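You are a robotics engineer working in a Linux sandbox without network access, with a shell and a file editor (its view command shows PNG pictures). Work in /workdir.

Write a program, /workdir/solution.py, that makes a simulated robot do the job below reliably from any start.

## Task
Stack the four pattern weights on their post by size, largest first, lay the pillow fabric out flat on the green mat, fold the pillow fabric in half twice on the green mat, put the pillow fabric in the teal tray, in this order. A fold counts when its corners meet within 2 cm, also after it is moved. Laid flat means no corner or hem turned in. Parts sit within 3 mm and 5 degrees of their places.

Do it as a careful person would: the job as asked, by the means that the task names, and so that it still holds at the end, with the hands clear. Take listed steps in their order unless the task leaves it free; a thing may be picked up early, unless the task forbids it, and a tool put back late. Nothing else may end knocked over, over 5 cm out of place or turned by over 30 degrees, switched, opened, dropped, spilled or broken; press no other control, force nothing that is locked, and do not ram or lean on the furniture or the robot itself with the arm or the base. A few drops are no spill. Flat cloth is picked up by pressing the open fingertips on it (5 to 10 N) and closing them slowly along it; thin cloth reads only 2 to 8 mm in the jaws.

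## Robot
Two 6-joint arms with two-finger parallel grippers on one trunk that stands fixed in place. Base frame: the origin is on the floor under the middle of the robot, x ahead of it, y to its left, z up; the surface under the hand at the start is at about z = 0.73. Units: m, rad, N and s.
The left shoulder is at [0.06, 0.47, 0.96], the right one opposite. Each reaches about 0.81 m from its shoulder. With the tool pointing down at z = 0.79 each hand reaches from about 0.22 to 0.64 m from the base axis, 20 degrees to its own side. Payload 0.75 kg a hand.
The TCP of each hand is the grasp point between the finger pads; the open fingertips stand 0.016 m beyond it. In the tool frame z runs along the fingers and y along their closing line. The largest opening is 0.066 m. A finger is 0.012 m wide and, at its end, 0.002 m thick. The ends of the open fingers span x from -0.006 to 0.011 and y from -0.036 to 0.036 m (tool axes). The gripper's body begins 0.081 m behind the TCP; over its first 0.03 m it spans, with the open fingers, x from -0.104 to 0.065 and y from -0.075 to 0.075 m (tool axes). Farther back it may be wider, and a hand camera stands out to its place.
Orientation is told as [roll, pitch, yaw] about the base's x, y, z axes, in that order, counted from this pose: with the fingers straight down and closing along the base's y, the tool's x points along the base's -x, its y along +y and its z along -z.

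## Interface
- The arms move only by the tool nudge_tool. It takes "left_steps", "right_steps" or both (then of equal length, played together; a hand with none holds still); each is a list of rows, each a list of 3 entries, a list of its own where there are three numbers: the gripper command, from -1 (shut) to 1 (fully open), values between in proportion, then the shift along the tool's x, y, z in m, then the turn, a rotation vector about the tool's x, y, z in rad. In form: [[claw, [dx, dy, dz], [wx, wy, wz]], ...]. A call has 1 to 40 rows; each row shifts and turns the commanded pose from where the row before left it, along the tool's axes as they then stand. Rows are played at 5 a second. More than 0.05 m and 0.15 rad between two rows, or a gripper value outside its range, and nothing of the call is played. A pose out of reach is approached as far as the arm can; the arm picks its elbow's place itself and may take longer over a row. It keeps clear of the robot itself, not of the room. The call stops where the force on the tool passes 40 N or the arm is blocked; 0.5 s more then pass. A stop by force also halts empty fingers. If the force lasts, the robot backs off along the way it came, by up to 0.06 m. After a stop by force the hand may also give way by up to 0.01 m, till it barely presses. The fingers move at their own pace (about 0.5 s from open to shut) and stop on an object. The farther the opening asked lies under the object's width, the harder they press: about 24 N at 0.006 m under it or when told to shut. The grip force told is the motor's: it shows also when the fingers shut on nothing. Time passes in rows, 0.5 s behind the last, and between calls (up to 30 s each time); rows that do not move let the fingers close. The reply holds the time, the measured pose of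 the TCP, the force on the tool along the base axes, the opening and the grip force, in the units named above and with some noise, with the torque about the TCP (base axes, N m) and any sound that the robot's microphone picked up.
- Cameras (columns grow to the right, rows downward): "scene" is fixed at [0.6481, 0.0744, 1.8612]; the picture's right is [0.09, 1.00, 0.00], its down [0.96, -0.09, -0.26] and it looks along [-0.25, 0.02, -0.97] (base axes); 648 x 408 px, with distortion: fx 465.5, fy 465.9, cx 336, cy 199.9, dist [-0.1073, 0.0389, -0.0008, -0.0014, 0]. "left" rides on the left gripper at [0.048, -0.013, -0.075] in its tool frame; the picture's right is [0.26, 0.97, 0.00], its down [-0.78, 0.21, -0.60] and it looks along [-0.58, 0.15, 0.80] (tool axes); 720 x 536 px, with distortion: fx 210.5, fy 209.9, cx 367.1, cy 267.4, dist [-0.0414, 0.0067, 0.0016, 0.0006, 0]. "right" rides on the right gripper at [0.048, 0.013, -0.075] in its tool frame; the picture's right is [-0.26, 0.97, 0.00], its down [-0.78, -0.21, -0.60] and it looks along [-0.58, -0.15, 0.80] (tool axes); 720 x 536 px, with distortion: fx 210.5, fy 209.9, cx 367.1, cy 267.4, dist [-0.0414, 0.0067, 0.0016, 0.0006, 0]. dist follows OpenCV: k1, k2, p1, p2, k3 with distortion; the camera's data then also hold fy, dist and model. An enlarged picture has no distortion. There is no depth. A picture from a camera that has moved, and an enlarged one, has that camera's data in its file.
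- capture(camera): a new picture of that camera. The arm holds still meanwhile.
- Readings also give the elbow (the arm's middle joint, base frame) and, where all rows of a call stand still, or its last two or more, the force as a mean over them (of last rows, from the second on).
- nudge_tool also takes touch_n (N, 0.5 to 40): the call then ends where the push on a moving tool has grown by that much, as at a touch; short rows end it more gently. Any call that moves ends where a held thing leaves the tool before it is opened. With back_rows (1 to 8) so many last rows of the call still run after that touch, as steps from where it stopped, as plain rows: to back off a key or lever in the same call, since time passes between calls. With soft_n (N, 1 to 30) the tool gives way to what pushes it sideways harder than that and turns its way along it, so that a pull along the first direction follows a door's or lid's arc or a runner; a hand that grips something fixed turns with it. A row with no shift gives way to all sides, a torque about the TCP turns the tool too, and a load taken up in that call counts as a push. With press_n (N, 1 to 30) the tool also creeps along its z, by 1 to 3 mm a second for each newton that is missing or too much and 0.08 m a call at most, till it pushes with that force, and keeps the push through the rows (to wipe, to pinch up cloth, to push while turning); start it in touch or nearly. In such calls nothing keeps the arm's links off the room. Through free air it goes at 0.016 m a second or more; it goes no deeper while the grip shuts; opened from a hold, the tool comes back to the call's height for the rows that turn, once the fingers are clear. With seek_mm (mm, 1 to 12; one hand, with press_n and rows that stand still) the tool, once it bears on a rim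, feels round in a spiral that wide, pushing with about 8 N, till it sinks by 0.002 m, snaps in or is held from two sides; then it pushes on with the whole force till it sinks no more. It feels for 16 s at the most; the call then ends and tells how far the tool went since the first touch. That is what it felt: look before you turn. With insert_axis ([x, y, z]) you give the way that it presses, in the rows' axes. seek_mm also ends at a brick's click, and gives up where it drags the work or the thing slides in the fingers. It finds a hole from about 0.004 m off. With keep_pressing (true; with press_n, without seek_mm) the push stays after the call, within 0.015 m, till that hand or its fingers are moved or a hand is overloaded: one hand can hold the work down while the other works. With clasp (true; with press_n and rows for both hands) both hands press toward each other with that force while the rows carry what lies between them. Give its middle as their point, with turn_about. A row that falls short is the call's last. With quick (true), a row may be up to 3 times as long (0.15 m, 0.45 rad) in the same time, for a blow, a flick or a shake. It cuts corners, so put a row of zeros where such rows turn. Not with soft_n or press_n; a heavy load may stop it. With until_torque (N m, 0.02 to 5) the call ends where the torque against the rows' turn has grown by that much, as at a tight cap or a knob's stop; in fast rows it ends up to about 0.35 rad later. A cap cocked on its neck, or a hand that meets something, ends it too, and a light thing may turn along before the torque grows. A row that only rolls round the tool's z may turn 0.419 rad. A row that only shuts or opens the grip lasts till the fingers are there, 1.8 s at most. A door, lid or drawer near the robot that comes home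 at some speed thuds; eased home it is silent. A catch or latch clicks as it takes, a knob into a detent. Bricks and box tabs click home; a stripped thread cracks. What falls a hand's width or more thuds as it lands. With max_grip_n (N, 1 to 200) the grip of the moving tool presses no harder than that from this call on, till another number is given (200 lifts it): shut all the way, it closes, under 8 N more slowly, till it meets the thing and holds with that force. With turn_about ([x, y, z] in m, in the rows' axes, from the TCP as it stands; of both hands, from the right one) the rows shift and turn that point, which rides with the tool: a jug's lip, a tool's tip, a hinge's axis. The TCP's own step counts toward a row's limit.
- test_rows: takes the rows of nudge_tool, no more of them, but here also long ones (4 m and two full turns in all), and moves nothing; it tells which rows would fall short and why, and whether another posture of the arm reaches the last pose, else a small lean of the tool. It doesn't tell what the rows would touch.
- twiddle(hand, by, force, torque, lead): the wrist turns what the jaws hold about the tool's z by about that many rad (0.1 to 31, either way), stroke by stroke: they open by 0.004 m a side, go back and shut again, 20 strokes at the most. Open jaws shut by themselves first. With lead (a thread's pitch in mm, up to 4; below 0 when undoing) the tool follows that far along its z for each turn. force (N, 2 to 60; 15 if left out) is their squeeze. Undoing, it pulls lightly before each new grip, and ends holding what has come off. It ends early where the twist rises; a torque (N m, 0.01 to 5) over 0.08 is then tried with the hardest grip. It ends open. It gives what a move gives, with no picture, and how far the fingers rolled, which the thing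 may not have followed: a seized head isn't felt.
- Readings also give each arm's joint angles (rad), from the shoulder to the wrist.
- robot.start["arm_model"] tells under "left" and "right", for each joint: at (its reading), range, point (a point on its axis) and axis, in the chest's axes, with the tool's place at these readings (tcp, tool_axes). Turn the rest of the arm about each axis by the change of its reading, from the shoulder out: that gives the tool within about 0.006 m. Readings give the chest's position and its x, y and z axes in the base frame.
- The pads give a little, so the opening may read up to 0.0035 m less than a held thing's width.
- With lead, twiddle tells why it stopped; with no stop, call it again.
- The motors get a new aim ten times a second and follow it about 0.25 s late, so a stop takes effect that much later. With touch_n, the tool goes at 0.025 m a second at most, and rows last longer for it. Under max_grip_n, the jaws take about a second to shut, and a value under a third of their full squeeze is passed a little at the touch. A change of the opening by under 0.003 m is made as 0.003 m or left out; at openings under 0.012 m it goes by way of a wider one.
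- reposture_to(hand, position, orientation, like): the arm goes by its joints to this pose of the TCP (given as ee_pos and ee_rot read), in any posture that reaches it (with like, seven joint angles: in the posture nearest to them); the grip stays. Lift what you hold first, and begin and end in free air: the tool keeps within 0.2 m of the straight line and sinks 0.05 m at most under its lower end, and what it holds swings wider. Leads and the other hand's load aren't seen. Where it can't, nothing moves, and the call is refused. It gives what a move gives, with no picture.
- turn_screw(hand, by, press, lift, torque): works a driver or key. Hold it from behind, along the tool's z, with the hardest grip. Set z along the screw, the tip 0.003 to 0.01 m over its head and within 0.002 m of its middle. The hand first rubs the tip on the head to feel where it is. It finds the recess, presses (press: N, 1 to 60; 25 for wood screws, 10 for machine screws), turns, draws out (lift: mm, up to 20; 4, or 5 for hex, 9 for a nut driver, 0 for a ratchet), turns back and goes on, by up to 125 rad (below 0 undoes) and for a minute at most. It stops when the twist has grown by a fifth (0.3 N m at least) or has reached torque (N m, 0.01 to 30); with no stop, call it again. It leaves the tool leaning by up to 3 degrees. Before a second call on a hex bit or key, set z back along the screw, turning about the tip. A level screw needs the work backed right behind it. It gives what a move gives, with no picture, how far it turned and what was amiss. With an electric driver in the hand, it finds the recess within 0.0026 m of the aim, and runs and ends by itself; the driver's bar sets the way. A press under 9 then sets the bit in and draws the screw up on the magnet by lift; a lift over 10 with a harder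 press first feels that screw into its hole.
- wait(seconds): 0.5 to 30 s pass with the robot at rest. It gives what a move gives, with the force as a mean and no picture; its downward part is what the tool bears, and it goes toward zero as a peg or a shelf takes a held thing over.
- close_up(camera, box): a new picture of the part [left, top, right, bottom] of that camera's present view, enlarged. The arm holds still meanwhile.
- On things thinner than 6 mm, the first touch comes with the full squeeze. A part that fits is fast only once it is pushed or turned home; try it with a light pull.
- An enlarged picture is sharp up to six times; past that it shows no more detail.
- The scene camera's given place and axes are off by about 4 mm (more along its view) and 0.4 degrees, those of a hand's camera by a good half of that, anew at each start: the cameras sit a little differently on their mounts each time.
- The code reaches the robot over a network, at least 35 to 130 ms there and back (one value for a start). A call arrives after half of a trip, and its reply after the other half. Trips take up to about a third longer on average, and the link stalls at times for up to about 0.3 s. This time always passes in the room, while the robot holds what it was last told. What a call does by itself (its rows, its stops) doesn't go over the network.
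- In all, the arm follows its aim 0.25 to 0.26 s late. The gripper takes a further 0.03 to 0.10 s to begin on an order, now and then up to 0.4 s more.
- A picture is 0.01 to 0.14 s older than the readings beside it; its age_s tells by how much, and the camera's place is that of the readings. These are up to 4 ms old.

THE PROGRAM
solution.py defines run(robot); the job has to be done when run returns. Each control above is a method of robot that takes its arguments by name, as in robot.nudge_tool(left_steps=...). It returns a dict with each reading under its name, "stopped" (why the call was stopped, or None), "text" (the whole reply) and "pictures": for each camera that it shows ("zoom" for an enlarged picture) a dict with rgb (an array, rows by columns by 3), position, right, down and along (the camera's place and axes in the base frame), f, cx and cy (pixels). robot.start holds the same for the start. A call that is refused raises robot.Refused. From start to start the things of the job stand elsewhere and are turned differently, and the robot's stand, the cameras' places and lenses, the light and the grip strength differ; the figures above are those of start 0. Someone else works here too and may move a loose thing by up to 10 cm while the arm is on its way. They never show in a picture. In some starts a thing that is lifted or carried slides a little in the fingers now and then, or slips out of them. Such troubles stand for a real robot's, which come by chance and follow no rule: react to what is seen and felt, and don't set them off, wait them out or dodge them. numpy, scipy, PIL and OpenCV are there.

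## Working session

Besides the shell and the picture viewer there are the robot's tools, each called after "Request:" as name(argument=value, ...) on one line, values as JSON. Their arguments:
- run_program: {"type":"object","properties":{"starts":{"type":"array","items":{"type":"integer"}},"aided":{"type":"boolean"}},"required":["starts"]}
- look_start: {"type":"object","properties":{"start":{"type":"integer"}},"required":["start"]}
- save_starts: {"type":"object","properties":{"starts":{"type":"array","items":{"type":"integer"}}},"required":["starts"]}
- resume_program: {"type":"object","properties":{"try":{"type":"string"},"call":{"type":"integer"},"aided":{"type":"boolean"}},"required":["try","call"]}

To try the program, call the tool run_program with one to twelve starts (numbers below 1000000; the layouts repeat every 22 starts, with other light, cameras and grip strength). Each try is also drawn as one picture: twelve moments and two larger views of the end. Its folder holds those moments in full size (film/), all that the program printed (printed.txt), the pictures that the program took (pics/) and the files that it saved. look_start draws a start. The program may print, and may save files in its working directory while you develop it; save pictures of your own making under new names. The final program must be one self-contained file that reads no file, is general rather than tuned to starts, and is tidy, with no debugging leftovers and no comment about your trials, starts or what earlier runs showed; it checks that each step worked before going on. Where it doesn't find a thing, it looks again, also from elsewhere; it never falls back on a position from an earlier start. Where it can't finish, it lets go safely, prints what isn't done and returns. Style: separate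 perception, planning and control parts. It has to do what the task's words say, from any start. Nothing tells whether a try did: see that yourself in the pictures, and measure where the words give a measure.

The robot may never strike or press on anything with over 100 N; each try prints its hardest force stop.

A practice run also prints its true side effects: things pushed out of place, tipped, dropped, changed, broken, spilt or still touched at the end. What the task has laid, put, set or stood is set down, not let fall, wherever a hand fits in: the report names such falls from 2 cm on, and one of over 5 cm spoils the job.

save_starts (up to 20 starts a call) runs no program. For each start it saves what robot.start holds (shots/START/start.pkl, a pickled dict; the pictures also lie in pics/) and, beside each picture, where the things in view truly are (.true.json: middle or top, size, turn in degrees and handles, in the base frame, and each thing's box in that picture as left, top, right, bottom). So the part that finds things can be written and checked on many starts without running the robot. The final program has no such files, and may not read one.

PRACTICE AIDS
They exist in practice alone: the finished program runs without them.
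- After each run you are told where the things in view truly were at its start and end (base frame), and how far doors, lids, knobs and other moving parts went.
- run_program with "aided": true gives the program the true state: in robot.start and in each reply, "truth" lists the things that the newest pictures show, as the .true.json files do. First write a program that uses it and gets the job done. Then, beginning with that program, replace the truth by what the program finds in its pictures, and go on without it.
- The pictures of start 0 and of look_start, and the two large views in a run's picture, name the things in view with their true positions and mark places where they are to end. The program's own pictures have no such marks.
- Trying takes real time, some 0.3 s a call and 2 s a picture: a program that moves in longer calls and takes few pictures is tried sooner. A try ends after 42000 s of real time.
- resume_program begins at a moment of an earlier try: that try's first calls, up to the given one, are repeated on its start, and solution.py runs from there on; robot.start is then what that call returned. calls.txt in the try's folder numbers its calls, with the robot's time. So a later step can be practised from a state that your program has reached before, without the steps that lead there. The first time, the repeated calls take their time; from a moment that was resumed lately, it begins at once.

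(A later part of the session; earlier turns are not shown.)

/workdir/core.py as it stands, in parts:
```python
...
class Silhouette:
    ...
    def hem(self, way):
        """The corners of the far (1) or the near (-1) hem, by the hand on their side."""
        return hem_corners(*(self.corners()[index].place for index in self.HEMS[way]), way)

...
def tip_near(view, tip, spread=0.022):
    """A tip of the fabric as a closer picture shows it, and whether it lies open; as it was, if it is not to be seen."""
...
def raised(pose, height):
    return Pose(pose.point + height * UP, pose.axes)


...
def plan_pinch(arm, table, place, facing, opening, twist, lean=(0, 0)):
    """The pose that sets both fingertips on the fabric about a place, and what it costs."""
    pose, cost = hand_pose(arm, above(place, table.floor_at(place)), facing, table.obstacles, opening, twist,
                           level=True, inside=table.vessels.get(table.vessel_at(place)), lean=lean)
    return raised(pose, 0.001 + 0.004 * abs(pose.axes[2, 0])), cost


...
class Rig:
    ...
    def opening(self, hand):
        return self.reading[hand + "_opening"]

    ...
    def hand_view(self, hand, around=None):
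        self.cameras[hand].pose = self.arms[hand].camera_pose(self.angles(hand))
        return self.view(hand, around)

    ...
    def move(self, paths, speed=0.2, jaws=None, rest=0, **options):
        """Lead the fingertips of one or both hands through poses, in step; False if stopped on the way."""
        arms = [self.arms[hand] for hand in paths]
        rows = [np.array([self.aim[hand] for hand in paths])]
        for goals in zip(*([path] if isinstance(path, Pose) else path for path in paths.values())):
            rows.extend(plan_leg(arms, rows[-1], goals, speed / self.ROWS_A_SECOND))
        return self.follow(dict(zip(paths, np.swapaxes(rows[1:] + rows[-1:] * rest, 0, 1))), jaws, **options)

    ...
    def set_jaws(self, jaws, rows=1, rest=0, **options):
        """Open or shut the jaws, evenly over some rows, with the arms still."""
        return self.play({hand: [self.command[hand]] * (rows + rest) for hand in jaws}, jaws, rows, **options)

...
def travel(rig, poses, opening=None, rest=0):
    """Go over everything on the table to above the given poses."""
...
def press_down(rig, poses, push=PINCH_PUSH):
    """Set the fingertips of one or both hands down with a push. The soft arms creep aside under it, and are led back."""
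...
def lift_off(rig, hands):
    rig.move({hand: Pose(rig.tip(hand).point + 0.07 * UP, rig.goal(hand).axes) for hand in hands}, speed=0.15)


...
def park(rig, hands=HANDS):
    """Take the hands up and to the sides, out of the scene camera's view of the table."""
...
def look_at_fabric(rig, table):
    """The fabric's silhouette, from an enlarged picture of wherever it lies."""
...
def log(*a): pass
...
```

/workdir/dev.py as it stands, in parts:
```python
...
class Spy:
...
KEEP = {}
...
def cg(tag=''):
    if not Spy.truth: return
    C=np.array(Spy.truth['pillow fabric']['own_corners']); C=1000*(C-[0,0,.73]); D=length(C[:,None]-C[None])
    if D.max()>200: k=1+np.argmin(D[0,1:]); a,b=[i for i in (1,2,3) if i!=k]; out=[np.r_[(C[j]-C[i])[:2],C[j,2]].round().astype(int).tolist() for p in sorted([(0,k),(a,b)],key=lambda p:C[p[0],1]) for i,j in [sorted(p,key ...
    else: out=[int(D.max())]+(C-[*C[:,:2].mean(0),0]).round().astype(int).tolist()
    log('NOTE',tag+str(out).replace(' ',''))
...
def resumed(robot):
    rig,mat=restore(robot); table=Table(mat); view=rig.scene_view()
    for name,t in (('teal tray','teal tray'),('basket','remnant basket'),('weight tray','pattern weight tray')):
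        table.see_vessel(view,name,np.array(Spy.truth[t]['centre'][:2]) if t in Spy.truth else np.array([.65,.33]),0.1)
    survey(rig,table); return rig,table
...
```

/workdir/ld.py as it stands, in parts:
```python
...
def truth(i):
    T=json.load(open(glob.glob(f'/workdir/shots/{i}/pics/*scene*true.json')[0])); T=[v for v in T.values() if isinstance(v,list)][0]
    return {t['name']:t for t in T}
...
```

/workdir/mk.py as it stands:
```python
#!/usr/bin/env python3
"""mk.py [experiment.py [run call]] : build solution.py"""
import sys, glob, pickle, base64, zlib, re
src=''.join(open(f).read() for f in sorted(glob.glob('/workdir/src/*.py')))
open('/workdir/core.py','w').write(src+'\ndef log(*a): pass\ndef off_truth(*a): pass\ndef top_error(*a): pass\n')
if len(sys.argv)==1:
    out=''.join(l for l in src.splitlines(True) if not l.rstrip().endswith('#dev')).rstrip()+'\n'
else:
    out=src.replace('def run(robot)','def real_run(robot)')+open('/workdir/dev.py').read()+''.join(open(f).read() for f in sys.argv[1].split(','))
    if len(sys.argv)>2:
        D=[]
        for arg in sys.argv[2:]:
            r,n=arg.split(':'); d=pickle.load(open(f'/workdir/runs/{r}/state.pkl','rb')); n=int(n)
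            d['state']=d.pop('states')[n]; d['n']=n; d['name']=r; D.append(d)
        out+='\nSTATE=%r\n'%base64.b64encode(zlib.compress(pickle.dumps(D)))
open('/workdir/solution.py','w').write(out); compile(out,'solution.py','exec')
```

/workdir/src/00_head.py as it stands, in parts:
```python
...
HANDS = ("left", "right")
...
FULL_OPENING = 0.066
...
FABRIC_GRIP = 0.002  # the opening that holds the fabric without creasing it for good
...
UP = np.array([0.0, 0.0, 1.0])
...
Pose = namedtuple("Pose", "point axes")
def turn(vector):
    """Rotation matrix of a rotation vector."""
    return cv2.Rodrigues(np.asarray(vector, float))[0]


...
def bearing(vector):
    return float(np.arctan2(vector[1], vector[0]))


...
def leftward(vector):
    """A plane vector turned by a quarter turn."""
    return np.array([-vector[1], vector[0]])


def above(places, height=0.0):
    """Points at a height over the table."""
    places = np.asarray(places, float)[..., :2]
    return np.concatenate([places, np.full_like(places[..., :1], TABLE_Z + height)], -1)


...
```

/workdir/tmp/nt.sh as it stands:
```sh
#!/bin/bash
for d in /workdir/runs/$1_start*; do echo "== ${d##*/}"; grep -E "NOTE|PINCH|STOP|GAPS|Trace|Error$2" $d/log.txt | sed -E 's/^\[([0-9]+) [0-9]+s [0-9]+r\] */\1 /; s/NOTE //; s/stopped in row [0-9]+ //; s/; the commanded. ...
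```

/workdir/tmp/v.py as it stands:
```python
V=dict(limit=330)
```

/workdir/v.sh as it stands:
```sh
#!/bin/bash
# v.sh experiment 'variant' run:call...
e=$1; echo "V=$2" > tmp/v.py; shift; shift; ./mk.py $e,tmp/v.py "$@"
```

View /workdir/tmp/a.png

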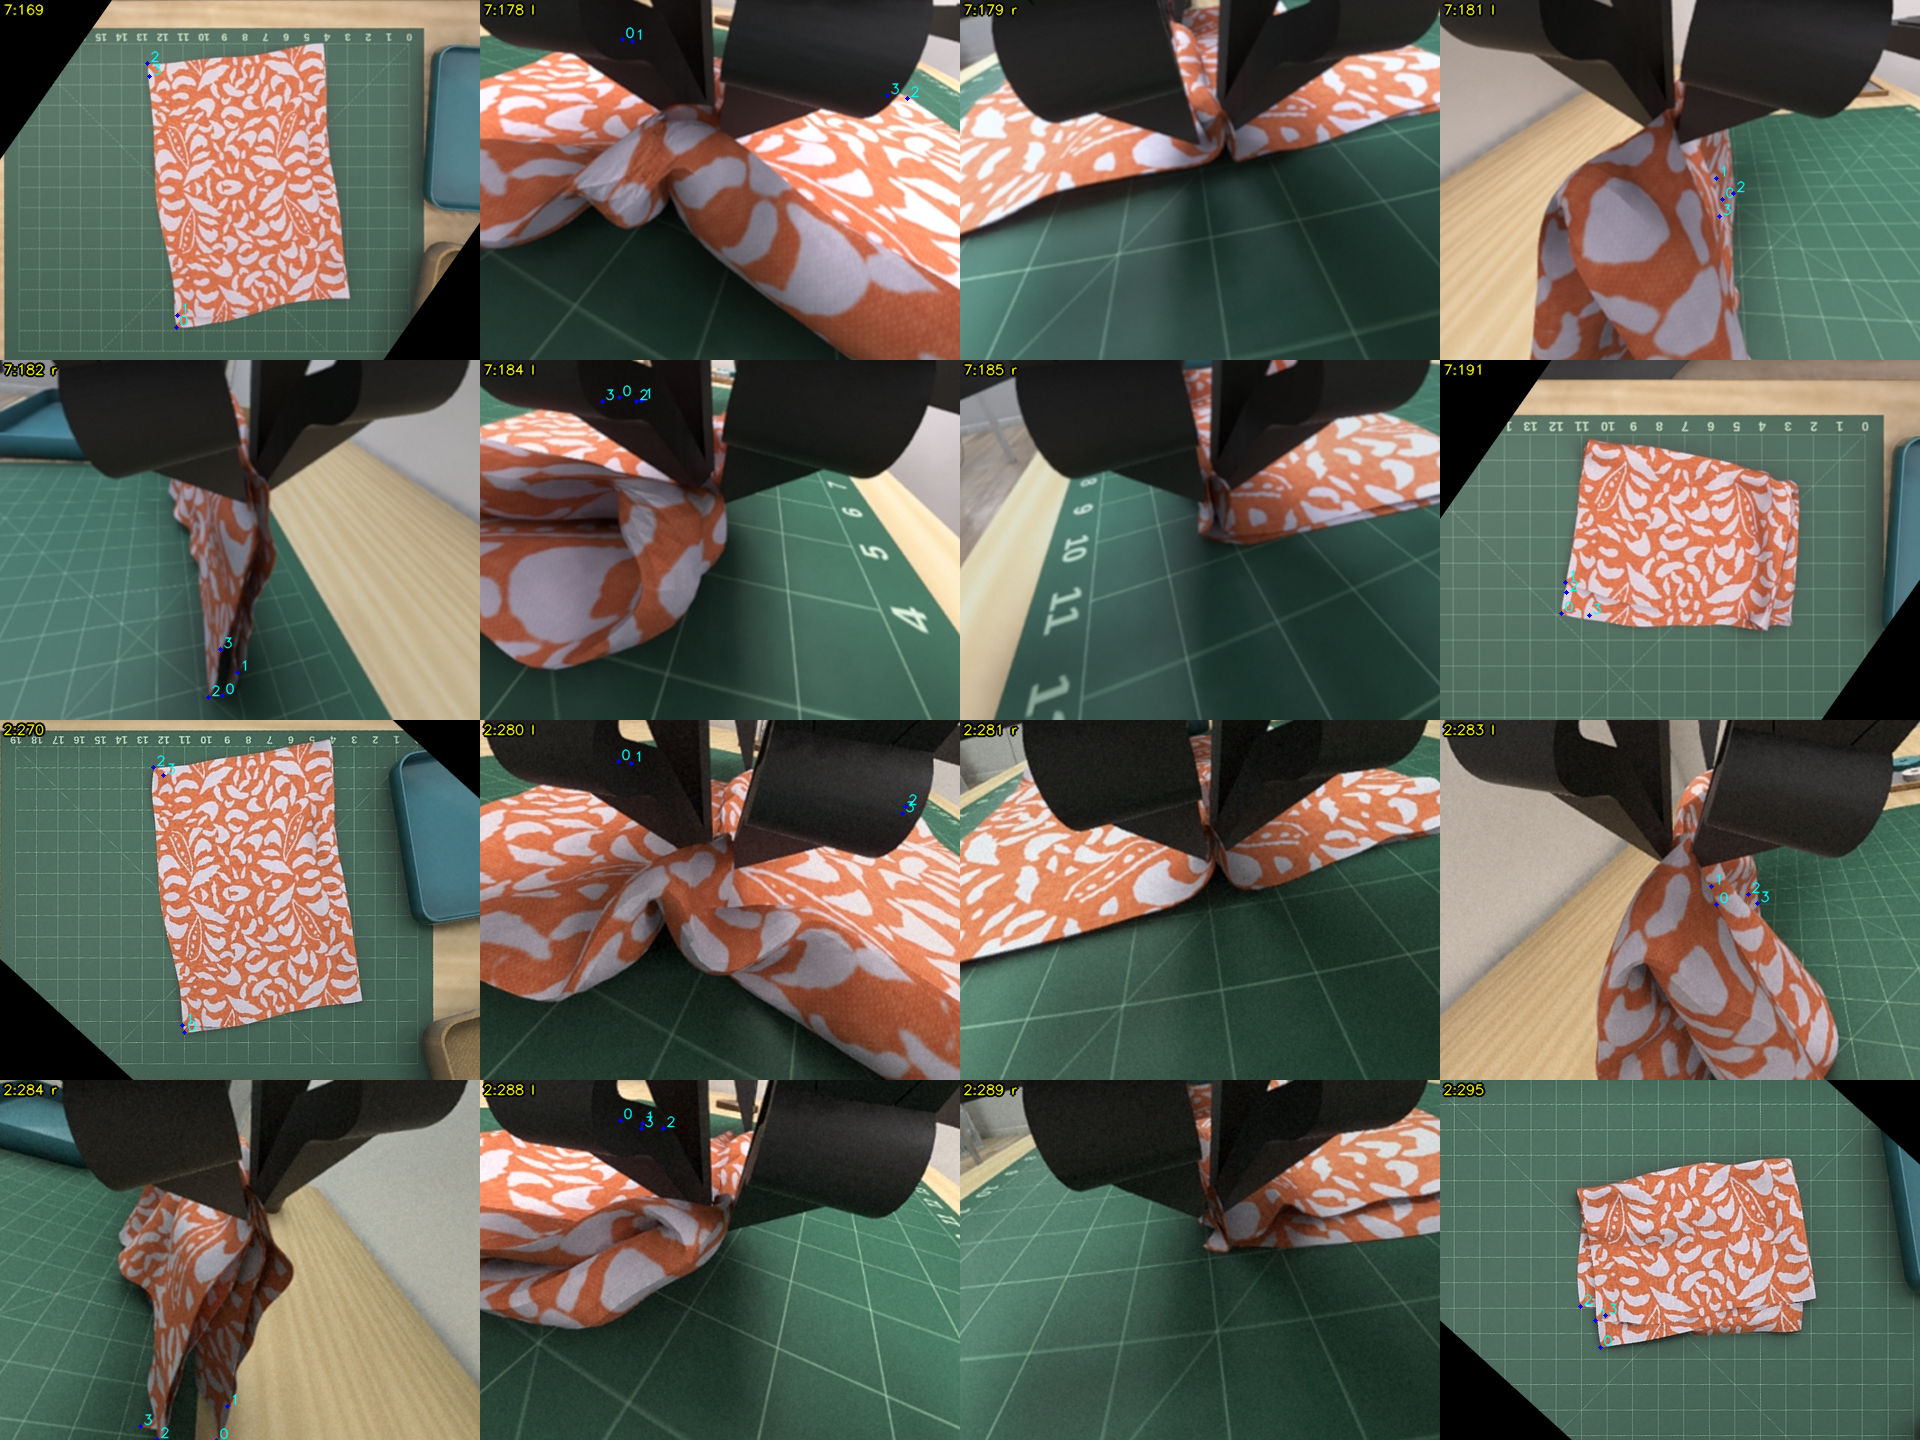

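```bash
cd /workdir; cat src/35_reach.py; sed -n 1,177p src/50_rig.py | grep -n -A3 "def " | grep -v "^--" | grep -E "def |\"\"\"" | cut -d: -f2- | cut -c1-170; grep -n "^[A-Z_]* = " src/00_head.py src/20_fabric_view.py | cut -d: -f3-; cat e36.py
```

```text
def hand_shape(opening):
    """Points on the outside of a hand, from the point between its fingertips, in tool axes."""
    halves = [(0.005 + 0.38 * back, opening / 2 + 0.002 + 0.42 * back, back) for back in np.linspace(0, 0.063, 8)]
    halves += [(0.022, 0.076, 0.09), (0.022, 0.05, 0.09), (0.0, 0.076, 0.09), (0.035, 0.035, 0.19)]
    points = [(a * x, b * y, -back) for x, y, back in halves for a, b in product((-1, 1), repeat=2)]
    camera_and_mount = [(0.04, 0.089), (0.06, 0.089), (-0.075, 0.122), (-0.105, 0.11), (-0.118, 0.135)]
    return np.array(points + [(x, y, -back) for x, back in camera_and_mount for y in (-0.024, 0, 0.024)])


def clearance(obstacles, points, inside=None):
    """How far points lie from the nearest obstacle; the one given as `inside` is hollow."""
    least = np.full(points.shape[:-1], 1.0)
    for obstacle in obstacles:
        aside = obstacle.outline.depth(points) * (1 if obstacle is inside else -1)
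        least = np.minimum(least, np.maximum(aside, points[..., 2] - TABLE_Z - obstacle.height))
    return least


def hand_pose(arm, point, facing=None, obstacles=(), opening=0.0, twist=0.0, level=False, inside=None, lean=(0, 0)):
    """The pose that gets the fingertips to a point clear of obstacles, as upright and as nearly
    facing a given way as can be; also what that costs, which is over 10 if it cannot be done.

    twist: how far the hand may be turned from that way.  level: both fingertips at one height.
    lean: the way that the fingers had best point, as long as their angle from upright."""
    outward = arm.outward(point)
    wanted = bearing(outward if facing is None else facing)
    leans = np.arange(-0.6, 1.5, 0.06)
    turns, ahead, aside = (part.ravel() for part in np.meshgrid(
        np.linspace(-twist, twist, 1 + 2 * int(twist / 0.1)), leans, [0.0] if level else np.linspace(-0.48, 0.48, 9)))
    toward = heading(wanted + turns) if level else outward[None]
    toward = toward * np.where(toward @ outward < 0, -1, 1)[:, None]
    tilts = ahead[:, None] * toward[:, ::-1] * [1, -1] + aside[:, None] * toward
    axes = (Rotation.from_rotvec(np.c_[tilts, np.zeros(len(tilts))])
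            * Rotation.from_rotvec((wanted + turns)[:, None] * UP)).as_matrix() @ TOOL_DOWN
    shape = hand_shape(opening)
    body = point + shape @ axes.transpose(0, 2, 1)
    over_table = (body[..., 2] - TABLE_Z)[:, shape[:, 2] < -0.05].min(1)
    gap = np.minimum(clearance(obstacles, body, inside).min(1), over_table)
    short = arm.overreach(point, axes)
    cost = (turns ** 2 + length(tilts + leftward(lean)) ** 2 + 6000 * np.maximum(0.018 - gap, 0) ** 2
            + 10 * (gap < 0) + (short > 0) * (20 + 1000 * short))
    best = np.argmin(cost)
    return Pose(np.asarray(point, float), axes[best]), cost[best]


def reaching(arm, point, facing=None):
    """An easy pose in free air."""
    return hand_pose(arm, point, facing)[0]


def side_pose(arm, point, back=0.0, aside=0.0, lean=1.4):
    """A nearly level hand in line with its arm, some way back from a point and swung aside about the shoulder."""
    outward = heading(bearing(arm.outward(point)) + aside)
    place = arm.shoulder[:2] + (length(point[:2] - arm.shoulder[:2]) - back) * outward
    return Pose(np.r_[place, point[2]], hand_axes(outward, lean))


def facing_of(pose):
    """The way that a hand would face if it were stood upright."""
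    return unit(leftward(-pose.axes[:2, 1]) - pose.axes[:2, 0])


def shifted(pose, shift):
    return Pose(pose.point + np.r_[shift, 0], pose.axes)


def raised(pose, height):
    return Pose(pose.point + height * UP, pose.axes)


    def __init__(self, robot):
    def read_pose(self, hand):
    def angles(self, hand):
35-        """The joint angles, refined by the pose reading, which has more digits."""
    def tip(self, hand):
    def goal(self, hand):
45-        """The fingertip pose last asked for."""
    def miss(self, hand):
    def opening(self, hand):
    def holds(self, hand):
    def push(self, hand):
58-        """How hard the hand bears down."""
    def view(self, camera, around):
64-        """A camera's whole picture, or an enlarged one of the part around some points."""
    def hand_view(self, hand, around=None):
    def scene_view(self, around=None):
    def move(self, paths, speed=0.2, jaws=None, rest=0, **options):
83-        """Lead the fingertips of one or both hands through poses, in step; False if stopped on the way."""
    def steer(self, hand, pose, speed=0.06):
91-        """Move to a pose, aiming past it by as much as the hand has missed its last goal."""
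    def set_jaws(self, jaws, rows=1, rest=0, **options):
95-        """Open or shut the jaws, evenly over some rows, with the arms still."""
    def follow(self, tracks, jaws=None, **options):
99-        """Play joint tracks, commanding each joint ahead of its aim by what friction holds it back."""
    def swing(self, hand, pose):
 rows cannot lead the wrist through its straight posture."""
    def anchor(self, hand, angles):
117-        """Set an arm's command outright. Rows are relative to it, and it is unknown at first and after a stop."""
    def play(self, commands, jaws, jaw_rows=None, **options):
132-        """Go through commanded TCP poses; False if stopped by force or by the end of the reach.
134-        Soft things that settle in the jaws also end a call, so the rest is then played on."""
    def rows_for(self, commands, widths, first):
159-        """The rows of one call, from a given pose on, and the pose that each row leads toward."""
STEPS = ("stack the weights on their post", "lay the fabric out flat", "fold it in half twice", "put it in the teal tray")
FABRIC_ROUNDS = 8
HANDS = ("left", "right")
OTHER = {"left": "right", "right": "left"}
SIDE = {"left": 1.0, "right": -1.0}
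TABLE_Z = 0.73
GRID_PITCH = 0.0254
MAT_SIZE = np.array([0.42, 0.52])
FULL_OPENING = 0.066
FINGERTIP = np.array([0.003, 0.0, 0.0155])  # from the TCP, in tool axes
FABRIC_SIZE = np.array([0.31, 0.435])
WEIGHT_DIAMETERS = (0.058, 0.050, 0.042, 0.034)
WEIGHT_THICKNESS = 0.014
WEIGHT_HOLE = 0.011
WEIGHT_UNDER_TIPS = 0.0025  # how far a held weight stands out below the fingertips
POST_BASE_DIAMETER = 0.09
POST_BASE_HEIGHT = 0.012
POST_HEIGHT = 0.084
TRAVEL_HEIGHT = 0.125
PINCH_PUSH = 9.0
FABRIC_GRIP = 0.002  # the opening that holds the fabric without creasing it for good
AIR_GRIP = 0.0008  # the opening that holds a single corner
FOUR_PLIES = 0.0029  # the least that the jaws then read with four plies between them
STROKING_JAWS = 0.006
PLEAT_WIDTH = 0.048  # how much of a hem a pinch gathers
HEM_SPAN = 0.35  # between two hands that hold a long hem taut by its gathered ends
TOOL_DOWN = np.diag([-1.0, 1.0, -1.0])
UP = np.array([0.0, 0.0, 1.0])
def again(rig,table,tag):
    park(rig); seen=look_at_fabric(rig,table); cg(tag); return seen
def crease_ends(seen,mates,hint):
    places = np.array([corner.place for corner in seen.corners()])[np.array(mates)]
    middle = places.mean((0, 1))
    along = heading(np.angle(-np.prod((places - middle) @ [1, 1j], axis=1).sum()) / 2 + np.pi / 2); along*=np.sign(along@hint)
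    line = [place for place in middle + np.arange(-0.3, 0.3, 0.001)[:, None] * along if seen.depth(place) > 0]
    return {"left": line[-1], "right": line[0]},along
def fold(rig,table,seen,mates,hint,insets,leans,w,push,d,end,Ts,bias=(0,0)):
    ends,along=crease_ends(seen,mates,hint); opening=dict(zip(HANDS,w))
    plans={h:plan_pinch(rig.arms[h],table,ends[h]-SIDE[h]*i*along-b*leftward(along),along*np.sign(along@rig.arms[h].outward(ends[h])),opening[h],0.0,-SIDE[h]*l*along) for h,i,l,b in zip(HANDS,insets,leans,bias)}
    log('NOTE cost',[round(float(c),2) for p,c in plans.values()]); grips={h:p for h,(p,c) in plans.items()}
    travel(rig,grips,0.048); rig.set_jaws(opening); [press_down(rig,{h:grips[h]},p) for h,p in zip(HANDS,push)] if isinstance(push,tuple) else press_down(rig,grips,push)
    rig.set_jaws(dict.fromkeys(HANDS,FABRIC_GRIP),rows=6)
    rig.move({hand: raised(grip, 0.04) for hand, grip in grips.items()}, speed=0.1)
    for h in HANDS: log('PINCHED', h, rig.opening(h))
    goal=Rectangle(np.array(end),None,0.); way=-1
    crease = grips["left"].point - grips["right"].point; a=wrapped(goal.yaw - bearing(-leftward(crease[:2]))); swing = turn(a * UP); m0=(grips['left'].point+grips['right'].point)/2
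    rig.move({h:raised(grips[h],d+0.03) for h in HANDS},speed=0.12)
    if abs(a)>0.4:
        m1=goal.place((d+0.08,0))
        rig.move({h:[Pose(above(m0[:2]+s*(m1-m0[:2]),d+0.03)+turn(s*a*UP)@(grips[h].point-m0),turn(s*a*UP)@grips[h].axes) for s in np.linspace(0,1,7)[1:]] for h in HANDS},speed=0.15)
    for k,T in enumerate(Ts):
        def at(short,height,tilt=1):
            mid=above(goal.place((-way*short,T.get('side',0)*(0.17-short))),height)
            R=turn(-way*T.get('yaw',0)*UP)@turn((tilt*T.get('tilt',0),0,0))
            return {h:Pose(mid+R@[0,SIDE[h]*(length(crease)-0.002+T.get('span',0))/2,0]+(max(w)-opening[h])/2*np.array([0,0,1] if tilt else [way,0,0]),R@swing@grips[h].axes) for h in HANDS}
        def go(S,**kw): rig.move({h:[s[h] for s in S] for h in HANDS},**kw)
        g=T.get('drag',0.08)
        go([at(d+g+0.015,d+0.025)],speed=0.2,rest=2)
        if not k: cg('hang'); rig.hand_view('left'); rig.hand_view('right')
        go([at(d+g,d),at(d+g-0.07,d-0.02),at(g+0.02,0.08),at(g-0.03,0.02,0),at(0.,0.008,0)],speed=T.get('speed',0.12),rest=1); cg('down')
    unscoop(rig,HANDS,way*goal.axes[:,0],0.03)
def main(robot):
    rig,table=resumed(robot); log('NOTE',V); seen=look_at_fabric(rig,table)
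    if seen.area>0.1:
        for _ in range(2):
            gaps(); line=max(seen.DIAGONALS,key=seen.shortfall)
            if seen.shortfall(line)<0.009: break
            stroke(rig,table,plan_stretch(seen,line)); park(rig); seen=look_at_fabric(rig,table)
        shift=np.array([0.43,-0.05])-seen.middle
        if length(shift)>0.012:
            stroke(rig,table,{h:(c.place+0.045*c.inward,shift) for h,c in seen.hem(-1).items()}); park(rig); seen=look_at_fabric(rig,table); gaps()
        fold(rig,table,seen,((3,0),(2,1)),(-1,0),(0.025,0.03),(0.5,0.0),(0.048,0.048),11.,0.205,(0.32,-0.025),[{}]); seen=again(rig,table,'F1')
    if seen.box.size[1]>0.27:
        paths = {hand: [] for hand in HANDS}; s=V.get('turn',-1)
        for (index, stage), hand in product(enumerate(stages(seen.box, Rectangle(np.array([0.45,-0.01]),None,1.45*s))), HANDS):
            place = stage.place((0.03*s*SIDE[hand]*0, SIDE[hand] * (0.115 + 0.0004 * index)))
            pose, c = hand_pose(rig.arms[hand], above(place, 0.002), heading(stage.yaw - 0.75*s - 0.75 * SIDE[hand]), table.obstacles, STROKING_JAWS, lean=0.3 * rig.arms[hand].outward(place))
            paths[hand].append(raised(pose, 0.005 * length(pose.axes[2, :2])))
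        swivel(rig,paths,STROKING_JAWS); seen=again(rig,table,'SW')
    if 'F2' in V:
        fold(rig,table,seen,((0,1),(3,2)),(0,1),end=(0.34,-0.01),**V['F2']); seen=again(rig,table,'F2')
```

```bash
cd /workdir; cat src/20_fabric_view.py
```

```text
def tint(rgb):
    """How far colours lie from green toward magenta: about 0 for grey, and the same in light and shade."""
    light = np.log(cv2.GaussianBlur(np.float32(rgb), (0, 0), 1.0) + 12)
    return light @ np.float32([1, -2, 1])


def orange_coloured(rgb):
    hue, saturation, _ = hue_saturation_value(rgb)
    return (hue > 5) & (hue < 28) & (saturation > 0.4) & (tint(rgb) > 0.13)


def print_of(rgb):
    """The print's figure: high on its lavender leaves, low on its orange ground."""
    light = np.log(np.float32(rgb) + 12)
    return cv2.GaussianBlur(light[..., 2] - light[..., 0], (0, 0), 1.5)


def fabric_patches(top):
    """The parts of a map that show the orange and lavender print, largest first."""
    _, saturation, value = hue_saturation_value(top.rgb)
    tints, orange = tint(top.rgb), orange_coloured(top.rgb)
    if top.area(orange) < 2e-4:
        return []
    bright = value > 0.4 * np.median(value[orange])
    printed = (tints > np.median(tints[orange]) - 0.27) & (bright | (saturation > 0.35))
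    printed &= cv2.dilate(np.uint8(orange & bright), top.disc(0.036)) > 0
    return top.patches(top.opened(top.closed(printed, 0.003), 0.003), 4e-4)


Tip = namedtuple("Tip", "place inward angle")


def hem_corners(right, left, way):
    """The corners at the ends of a far (1) or a near (-1) hem, by the hand on their side."""
    across = unit(left - right)
    return {hand: Tip(place, unit(way * leftward(across) - SIDE[hand] * across), np.pi / 2)
            for hand, place in (("right", right), ("left", left))}


class Silhouette:
    """The fabric's outline on the table."""

    SPACING = 0.002
    HEMS = {-1: (0, 3), 1: (1, 2)}  # the near and the far one, as lines from a right corner to a left one
    DIAGONALS = ((0, 2), (1, 3))
    OPEN_CORNER = 0.026  # the most bluntness that an open corner shows

    def __init__(self, top, patch):
        self.top = top
        self.area = top.area(patch)
        self.middle = top.places[patch].mean(0)
        rim = ndimage.gaussian_filter1d(top.outline(patch), 1.5, axis=0, mode="wrap")
        run = np.r_[0, np.cumsum(length(np.diff(rim, axis=0)))]
        self.rim = np.stack([np.interp(np.arange(0, run[-1], self.SPACING), run, part) for part in rim.T], -1)
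        self.box = Rectangle.around(self.rim)

    def depth(self, place):
        """How far a place lies inside the outline; negative outside."""
        return cv2.pointPolygonTest(np.float32(self.rim), (float(place[0]), float(place[1])), True)

    def stretch(self, place, distance):
        """The rim from a place on for some way: anticlockwise, or back if the distance is negative."""
        steps = np.arange(int(abs(distance) / self.SPACING) + 1) * int(np.sign(distance))
        return self.rim[(np.argmin(length(self.rim - place)) + steps) % len(self.rim)]

    def tip_at(self, place):
        ahead, behind = (unit(self.stretch(place, way)[-1] - place) for way in (0.045, -0.045))
        angle = (bearing(behind) - bearing(ahead)) % (2 * np.pi)
        return Tip(place, heading(bearing(ahead) + angle / 2), angle)

    def tip_toward(self, direction):
        return self.tip_at(self.rim[np.argmax(self.rim @ direction)])

    def tips(self):
        """The outline's pointed places, anticlockwise."""
        angles = np.array([self.tip_at(place).angle for place in self.rim])
        sharpest = angles == ndimage.minimum_filter1d(angles, 31, mode="wrap")
        return [self.tip_at(place) for place in self.rim[sharpest & (angles < 2.3)]]

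    def corners(self):
        """The four outermost tips: near right, far right, far left, near left."""
        return [self.tip_toward(outward) for outward in self.box.diagonals]

    def nearest(self, place):
        return self.rim[np.argmin(length(self.rim - place[:2]))]

    def rim_toward(self, direction):
        """Where a line from the middle leaves the outline."""
        return self.rim[np.argmax(unit(self.rim - self.middle) @ direction)]

    def hem(self, way):
        """The corners of the far (1) or the near (-1) hem, by the hand on their side."""
        return hem_corners(*(self.corners()[index].place for index in self.HEMS[way]), way)

    def bluntness(self, place, outward):
        """How broad a corner's very end is: a corner that is turned in or under ends in a straight edge."""
        end = self.rim[length(self.rim - place) < 0.05] - place
        ways = heading(bearing(outward) + np.linspace(-0.2, 0.2, 5))
        return max(np.ptp(end[end @ way > (end @ way).max() - 0.003] @ leftward(way)) for way in ways)

    def corner_print(self, index):
        """The print in a corner by the millimetre, from 4 mm inside its hems on; rows run along the long one."""
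        hems = [self.stretch(self.corners()[index].place, way * (-1) ** index)[12:] for way in (-0.07, 0.07)]
        axes = np.array([unit(hem[-1] - hem[0]) for hem in hems])
        normals = leftward(axes.T).T
        meeting = np.linalg.lstsq(normals, np.sum(normals * np.mean(hems, axis=1), axis=1), rcond=None)[0]
        return print_of(self.top.sample(meeting + 0.001 * np.moveaxis(np.mgrid[4:50, 4:50], 0, -1) @ axes))

    def open_corners(self):
        """Which corners lie open. The print is mirrored, so an open corner shows the same figure as another."""
        prints = [self.corner_print(index) for index in range(4)]
        likeness = [max(cv2.matchTemplate(other, own[3:-3, 3:-3], cv2.TM_CCOEFF_NORMED).max()
                        for other in prints if other is not own) for own in prints]
        bluntness = [self.bluntness(corner.place, outward) for corner, outward in zip(self.corners(), self.box.diagonals)]
        return (np.array(likeness) > 0.55) & (np.array(bluntness) < self.OPEN_CORNER)

    def shortfall(self, line):
        """By how much two corners lie nearer to each other than on the flat fabric."""
        flat, corners = Rectangle(self.middle, FABRIC_SIZE, 0.0).corners, self.corners()
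        return length(flat[line[0]] - flat[line[1]]) - length(corners[line[0]].place - corners[line[1]].place)

    def disorder(self, way):
        """Zero for a far (1) or near (-1) hem that lies at full length with open corners, and more the worse it lies."""
        line = self.HEMS[way]
        return 0.03 * np.sum(~self.open_corners()[list(line)]) + max(self.shortfall(line) - 0.02, 0)

    def deepest_dent(self):
        """How far the rim falls back behind the straight lines from corner to corner."""
        places = np.array([corner.place for corner in self.corners()])
        return max(-self.depth(place) for place in np.linspace(places, np.roll(places, 1, axis=0), 30).reshape(-1, 2))

    def is_spread(self):
        return self.area > 0.09 and min(map(self.shortfall, self.HEMS.values())) < 0.075

    def is_flat(self):
        return (self.area > 0.972 * FABRIC_SIZE.prod() and self.open_corners().all() and self.deepest_dent() < 0.017
                and max(self.shortfall((index - 1, index)) for index in range(4)) < 0.02)


def tip_near(view, tip, spread=0.022):
    """A tip of the fabric as a closer picture shows it, and whether it lies open; as it was, if it is not to be seen."""
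    top = TopView(view, tip.place, 0.13, 0.001, 0.002)
    for patch in fabric_patches(top)[:1]:
        seen = Silhouette(top, patch)
        near = seen.rim[length(seen.rim - tip.place) < spread]
        if len(near):
            place = near[np.argmin(near @ tip.inward)]
            log('blunt', seen.bluntness(place, -tip.inward))  #dev
            return tip._replace(place=place), seen.bluntness(place, -tip.inward) < seen.OPEN_CORNER
    return tip, False


def upper_corner(top, figure, corner):
    """Where the uppermost layer ends near a corner of the folded fabric, whose long hems run across the table,
    by the figure that the print shows in a corner; None if that figure is not there."""
    edges = sorted(bearing(corner.inward) + np.array([-np.pi / 4, np.pi / 4]), key=lambda edge: abs(np.cos(edge)))
    matches = []
    for skew in np.linspace(-0.3, 0.3, 11):
        places = corner.place + 0.001 * np.moveaxis(np.mgrid[-12:95, -12:95], 0, -1) @ heading(edges + skew)
        scores = cv2.matchTemplate(print_of(top.sample(places))[4:, 4:], figure, cv2.TM_CCOEFF_NORMED)
        matches.append((scores.max(), places[np.unravel_index(np.argmax(scores), scores.shape)]))
    score, place = max(matches, key=lambda match: match[0])
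    log('NOTE ncc', round(float(score), 2), top_error(place))  #dev
    return place if score > 0.65 else None


def fabric_extent(view):
    """A rectangle around the fabric, wherever it is on the table; None if it is not to be seen."""
    top = TopView(view, (0.5, 0.0), 0.75, 0.002, 0.02)
    patches = [patch for patch in fabric_patches(top) if top.area(patch) > 0.004]
    return Rectangle.around(top.outline(patches[0])) if patches else None


# The lowest point of hanging fabric, and the bearing along which the fabric lies flat just above it.
HangingTip = namedtuple("HangingTip", "point plane")


def hanging_tip(views, region, heights):
    """The lowest tip of fabric that hangs over a region, between two heights, as all the pictures
    allow it; None if none hangs there."""
    step = 0.003
    local = np.array(list(product(*(np.arange(-half, half + step / 2, step) for half in region.size / 2))))
    points = np.array([above(region.place(local), height) for height in np.arange(*heights, step)])
    masks = [cv2.erode(cv2.dilate(255 * np.uint8(orange_coloured(view.rgb)), np.ones((13, 13))), np.ones((9, 9)))
             for view in views]
    filled = np.all([view.sample(points, mask) > 127 for view, mask in zip(views, masks)], axis=0)
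    levels = np.nonzero(filled.any(1))[0]
    levels = max(np.split(levels, 1 + np.nonzero(np.diff(levels) * step > 0.025)[0]), key=len)
    if len(levels) * step < 0.015:
        return None
    lowest, body = points[levels[0]][filled[levels[0]]][0], points[filled]
    end = body[(length(body - lowest) < 0.05) & (body[:, 2] < lowest[2] + 0.023), :2]
    middle = body[length(body - lowest) < 0.025, :2].mean(0)
    sights = np.array([bearing(middle - view.pose.point[:2]) for view in views])
    widths = np.ptp(end @ leftward(heading(sights).T), axis=0)
    planes = np.linspace(0, np.pi, 36, endpoint=False)
    misfit = length(0.004 + 0.044 * np.abs(np.sin(planes[:, None] - sights)) - widths)
    return HangingTip(np.r_[middle, lowest[2]], planes[np.argmin(misfit)])
```

```bash
cd /workdir; cat > e40.py <<'EOF'
def both(rig): [rig.hand_view(h) for h in HANDS]
def rigid(grips,yaw0,stations,shrink=0.99):
    mid=(grips['left'].point+grips['right'].point)/2; out={h:[] for h in HANDS}
    for place,height,yaw,tilt in stations:
        R=turn(yaw*UP)@turn(np.array([0,-tilt,0]))@turn(-yaw0*UP)
        for h in HANDS: out[h].append(Pose(above(np.array(place),height)+shrink*R@(grips[h].point-mid),R@grips[h].axes))
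    return out
def squeeze(rig,table,corners,depth,push,opening=FULL_OPENING):
    plan=lambda h,c: plan_pinch(rig.arms[h],table,c.place+depth[h]*c.inward,c.inward,opening,0.0,V.get('lean',0.)*c.inward)[0]
    grips={h:plan(h,c) for h,c in corners.items()}
    travel(rig,grips,opening)
    rig.move({h:raised(g,0.04) for h,g in grips.items()},rest=1)
    corners={h:tip_near(rig.hand_view(h),c)[0] for h,c in corners.items()}
    grips={h:plan(h,c) for h,c in corners.items()}
    press_down(rig,grips,push)
    rig.set_jaws(dict.fromkeys(HANDS,V.get('grip',FABRIC_GRIP)),rows=7)
    rig.move({h:raised(g,0.025) for h,g in grips.items()},speed=0.06,rest=1)
    for h in HANDS: log('PINCHED',h,rig.opening(h))
    both(rig); return grips,corners
def main(robot):
    rig,table=resumed(robot); log('NOTE',V); seen=look_at_fabric(rig,table); cg('start')
    depth=dict(zip(HANDS,V.get('depth',(0.027,0.027))))
    grips,corners=squeeze(rig,table,seen.hem(-1),depth,V.get('push',9.))
    cg('sq'); yaw0=bearing(-leftward((grips['left'].point-grips['right'].point)[:2])); m=(grips['left'].point+grips['right'].point)[:2]/2; y=0.0
    rig.move(rigid(grips,yaw0,[(m+[0.03,0],0.08,yaw0,0),((m[0]+0.1,m[1]),0.2,yaw0,0),((m[0]+0.1,y),0.33,0,0),((0.30,y),0.32,0,0)]),speed=0.15,rest=2); cg('hang')
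    rig.move(rigid(grips,yaw0,[((0.31,y),0.29,0,0),((0.38,y),0.26,0,0),((0.5,y),0.14,0,0.2),((0.58,y),0.08,0,0.45)]),speed=0.12,rest=1); cg('out')
    C=np.array(Spy.truth['pillow fabric']['own_corners'])+KEEP['off']; low=np.argsort(C[:,2])[:2]; B=C[low,:2].mean(0)
    end=B+(m-corners['right'].place)@turn(-yaw0*UP)[:2,:2].T
    rig.move(rigid(grips,yaw0,[(end+[0.17,0],0.115,0,0.3),(end+[0.1,0],0.11,0,0.),(end+[0.045,0],0.06,0,0)]),speed=0.1,rest=1); both(rig); cg('back')
    for z in (0.03,V.get('z',0.012)):
        C=np.array(Spy.truth['pillow fabric']['own_corners'])+KEEP['off']; B=C[low,:2].mean(0)
        end=B+(m-corners['right'].place)@turn(-yaw0*UP)[:2,:2].T-[0.005,0]
        rig.move(rigid(grips,yaw0,[(end,z,0,0)]),speed=0.06,rest=1); cg('down')
    both(rig)
    rig.set_jaws(dict.fromkeys(HANDS,V.get('open',0.06)),rows=5); both(rig); cg('open')
    lift_off(rig,HANDS); park(rig); look_at_fabric(rig,table); cg('F2')
EOF
./v.sh e40.py 'dict()' 069_start7:169
```

```text
(no output)
```

Request:
resume_program(try="069_start7", call=169, aided=true)

```text
start 7: the program ran to its end; ended at 291 s after 33 calls; force stops 0; side effects: none; picture: runs/070_start7/film.png
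truly, at the start (base frame, m): weight post middle [0.573, -0.366, 0.772], turned 131.0 degrees; large pattern weight middle [0.403, -0.447, 0.744], turned -94.0 degrees; medium pattern weight middle [0.324, -0.37, 0.744], turned 111.0 degrees; small pattern weight middle [0.325, -0.443, 0.744], turned 1.0 degrees; tiny pattern weight middle [0.408, -0.371, 0.744], turned -94.0 degrees; pillow fabric middle [0.65, 0.318, 0.753], its own corners [[0.746, 0.395, 0.745], [0.574, 0.422, 0.739], [0.54, 0.251, 0.739], [0.741, 0.222, 0.747]], 27% lying open; green mat top [0.475, -0.025, 0.73], turned 90.0 degrees; fabric tray top [0.394, 0.366, 0.734], turned -94.0 degrees; pattern weight tray middle [0.358, -0.414, 0.736], turned -94.0 degrees; teal tray middle [0.394, 0.366, 0.75], turned -94.0 degrees; remnant basket middle [0.65, 0.315, 0.76], turned -100.0 degrees
truly, at the end (base frame, m): weight post middle [0.573, -0.366, 0.772], turned 131.0 degrees; large pattern weight middle [0.403, -0.447, 0.744], turned -94.0 degrees; medium pattern weight middle [0.324, -0.37, 0.744], turned 111.0 degrees; small pattern weight middle [0.325, -0.443, 0.744], turned 1.0 degrees; tiny pattern weight middle [0.408, -0.371, 0.744], turned -94.0 degrees; pillow fabric middle [0.489, 0.127, 0.739], its own corners [[0.353, 0.141, 0.731], [0.568, -0.061, 0.736], [0.421, 0.056, 0.731], [0.459, 0.082, 0.733]], 36% lying open; green mat top [0.475, -0.025, 0.73], turned 90.0 degrees; fabric tray top [0.393, 0.394, 0.734], turned -87.0 degrees; pattern weight tray middle [0.358, -0.414, 0.736], turned -94.0 degrees; teal tray middle [0.393, 0.394, 0.75], turned -87.0 degrees
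```

```bash
cd /workdir; ls runs | tail -1; tmp/nt.sh 070; R=0.2 python3 tmp/hv.py 070 4 7:172-230
```

```text
070_start7
== 070_start7
171 {}|173 start[[16,3,1],[-14,1,2]]|181 Pl0.0029|181 Pr0.0027|183 sq[[10,8,9],[-15,-1,2]]|184 hang[[-7,-9,308],[-61,1,125]]|185 out[[168,26,65],[71,-92,13]]|186 STOP (right hand): LT|189 back[[-126,84,27],[105,-59,3]]|192 down[[-111,105,37],[106,-59,3]]|193 down[[-110,99,26],[106,-59,3]]|198 open[[109,-143,6],[68,-85,1]]|202 F2[[109,-143,6],[68,-85,1]]|
```

View /workdir/tmp/a.png

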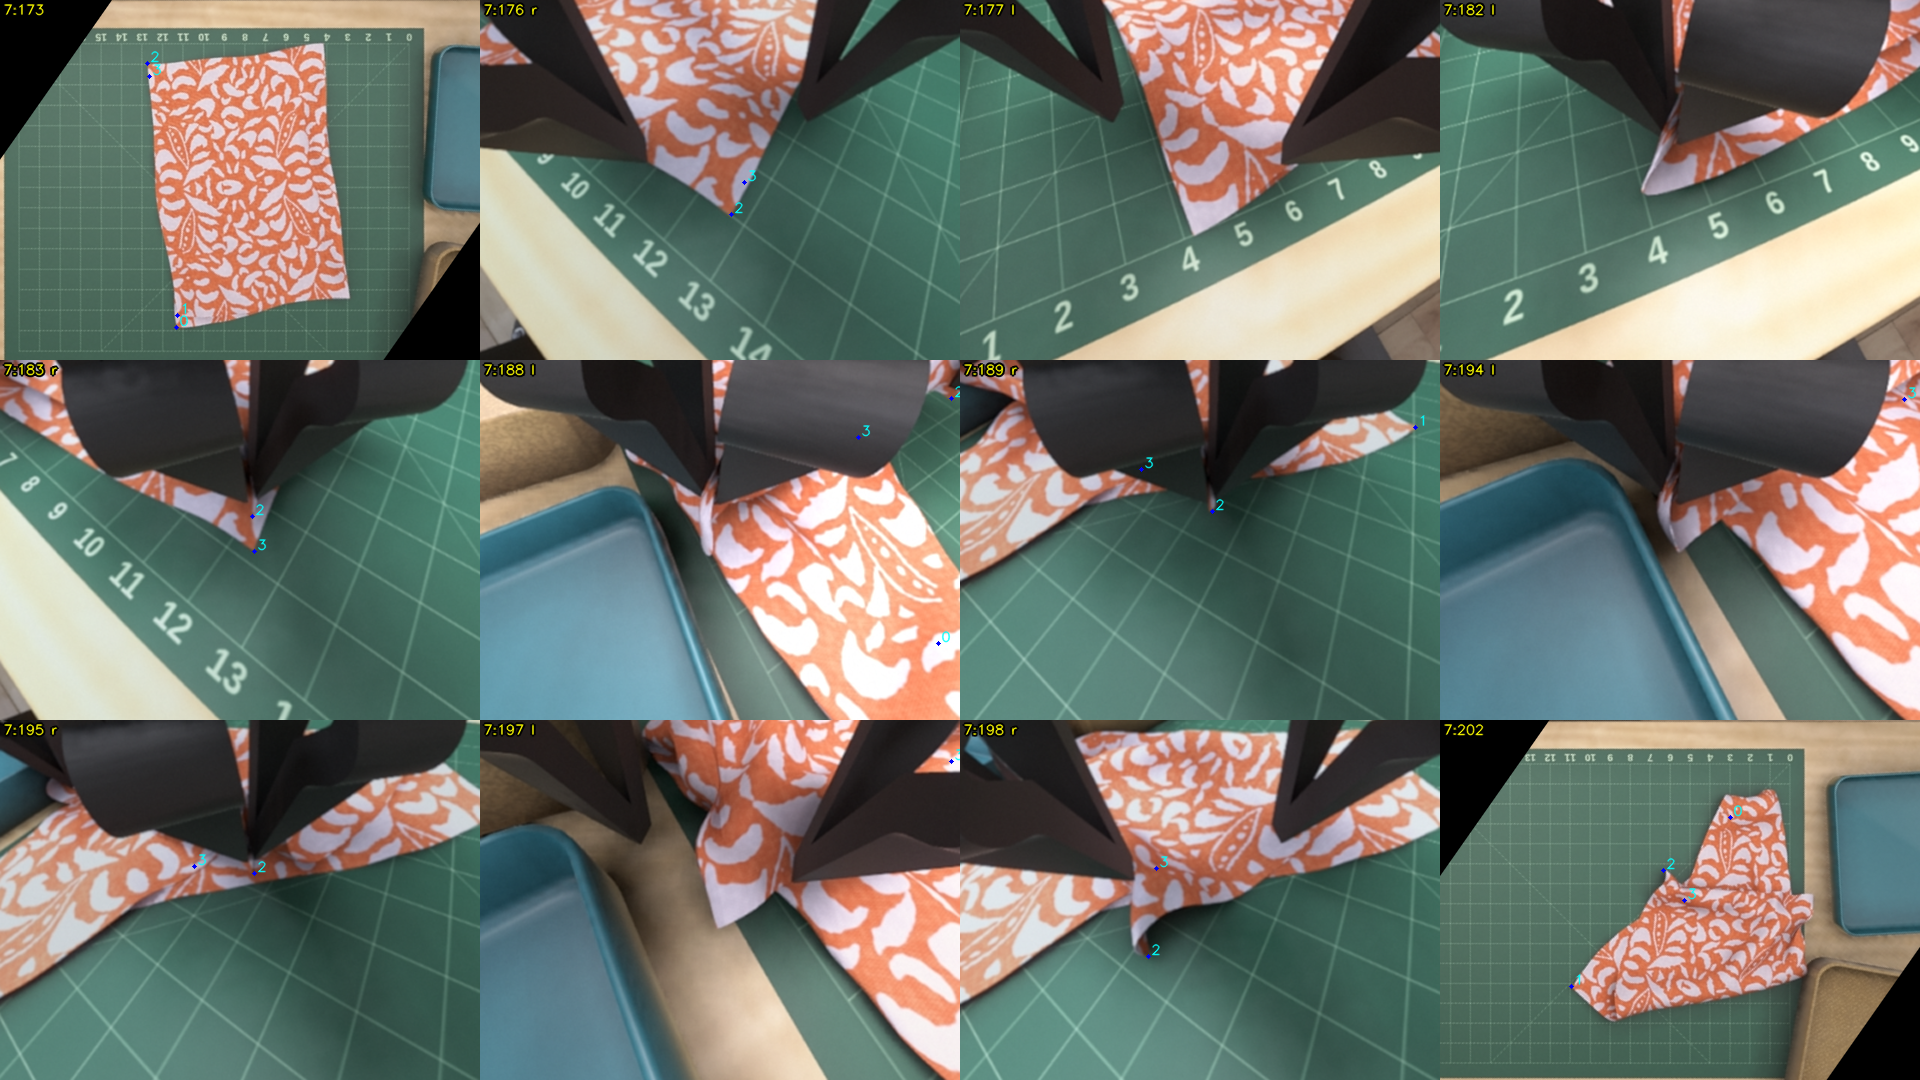

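```bash
cd /workdir; sed -i "s/    cg('sq'); yaw0/    if rig.opening('right')<0.0028: log('NOTE thin')\n    cg('sq'); yaw0/" e40.py; sed -i "s/speed=0.15,rest=2); cg('hang')/speed=0.15,rest=2); cg('hang')\n    if np.sort(np.array(Spy.truth['pillow fabric']['own_corners'])[:,2])[2]<0.99: return/" e40.py; ./v.sh e40.py 'dict(depth=(0.027,0.043),push=16.)' 069_start7:169
```

```text
(no output)
```

Request:
resume_program(try="069_start7", call=169, aided=true)

```text
start 7: the program ran to its end; ended at 298 s after 34 calls; force stops 1, the hardest at 40 N; side effects: none; picture: runs/071_start7/film.png
truly, at the start (base frame, m): weight post middle [0.573, -0.366, 0.772], turned 131.0 degrees; large pattern weight middle [0.403, -0.447, 0.744], turned -94.0 degrees; medium pattern weight middle [0.324, -0.37, 0.744], turned 111.0 degrees; small pattern weight middle [0.325, -0.443, 0.744], turned 1.0 degrees; tiny pattern weight middle [0.408, -0.371, 0.744], turned -94.0 degrees; pillow fabric middle [0.65, 0.318, 0.753], its own corners [[0.746, 0.395, 0.745], [0.574, 0.422, 0.739], [0.54, 0.251, 0.739], [0.741, 0.222, 0.747]], 27% lying open; green mat top [0.475, -0.025, 0.73], turned 90.0 degrees; fabric tray top [0.394, 0.366, 0.734], turned -94.0 degrees; pattern weight tray middle [0.358, -0.414, 0.736], turned -94.0 degrees; teal tray middle [0.394, 0.366, 0.75], turned -94.0 degrees; remnant basket middle [0.65, 0.315, 0.76], turned -100.0 degrees
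truly, at the end (base frame, m): weight post middle [0.573, -0.366, 0.772], turned 131.0 degrees; large pattern weight middle [0.403, -0.447, 0.744], turned -94.0 degrees; medium pattern weight middle [0.324, -0.37, 0.744], turned 111.0 degrees; small pattern weight middle [0.325, -0.443, 0.744], turned 1.0 degrees; tiny pattern weight middle [0.408, -0.371, 0.744], turned -94.0 degrees; pillow fabric middle [0.555, -0.016, 0.737], its own corners [[0.449, -0.095, 0.731], [0.487, -0.115, 0.735], [0.47, -0.109, 0.745], [0.491, -0.102, 0.732]], 27% lying open; green mat top [0.475, -0.025, 0.73], turned 90.0 degrees; fabric tray top [0.394, 0.366, 0.734], turned -94.0 degrees; teal tray middle [0.394, 0.366, 0.75], turned -94.0 degrees; pattern weight tray middle [0.358, -0.414, 0.736], turned -94.0 degrees
```

```bash
cd /workdir; tmp/nt.sh 071; R=0.2 python3 tmp/hv.py 071 4 7:178-230
```

```text
== 071_start7
171 {'depth': (0.027, 0.043), 'push': 16.0}|173 start[[16,3,1],[-14,1,2]]|183 Pl0.0025|183 Pr0.0034|185 sq[[-20,-1,34],[-17,0,2]]|186 hang[[-9,-3,89],[-21,6,329]]|187 out[195,[-96,2,1],[-56,-12,4],[62,8,71],[90,2,60]]|188 STOP (left hand): the force on the tool passed its limit at 40 N (the readings are from after the stop) (hand on the other arm)|190 back[167,[-77,-3,1],[-37,-16,5],[44,13,94],[69,6,83]]|193 down[48,[-28,3,1],[12,-11,5],[-2,6,38],[18,1,15]]|194 down[42,[-25,5,1],[15,-10,5],[-6,5,16],[17,0,2]]|199 open[42,[-24,9,1],[14,-11,5],[-8,1,13],[18,2,2]]|203 F2[43,[-25,10,1],[13,-10,5],[-4,-4,15],[17,3,2]]|
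```

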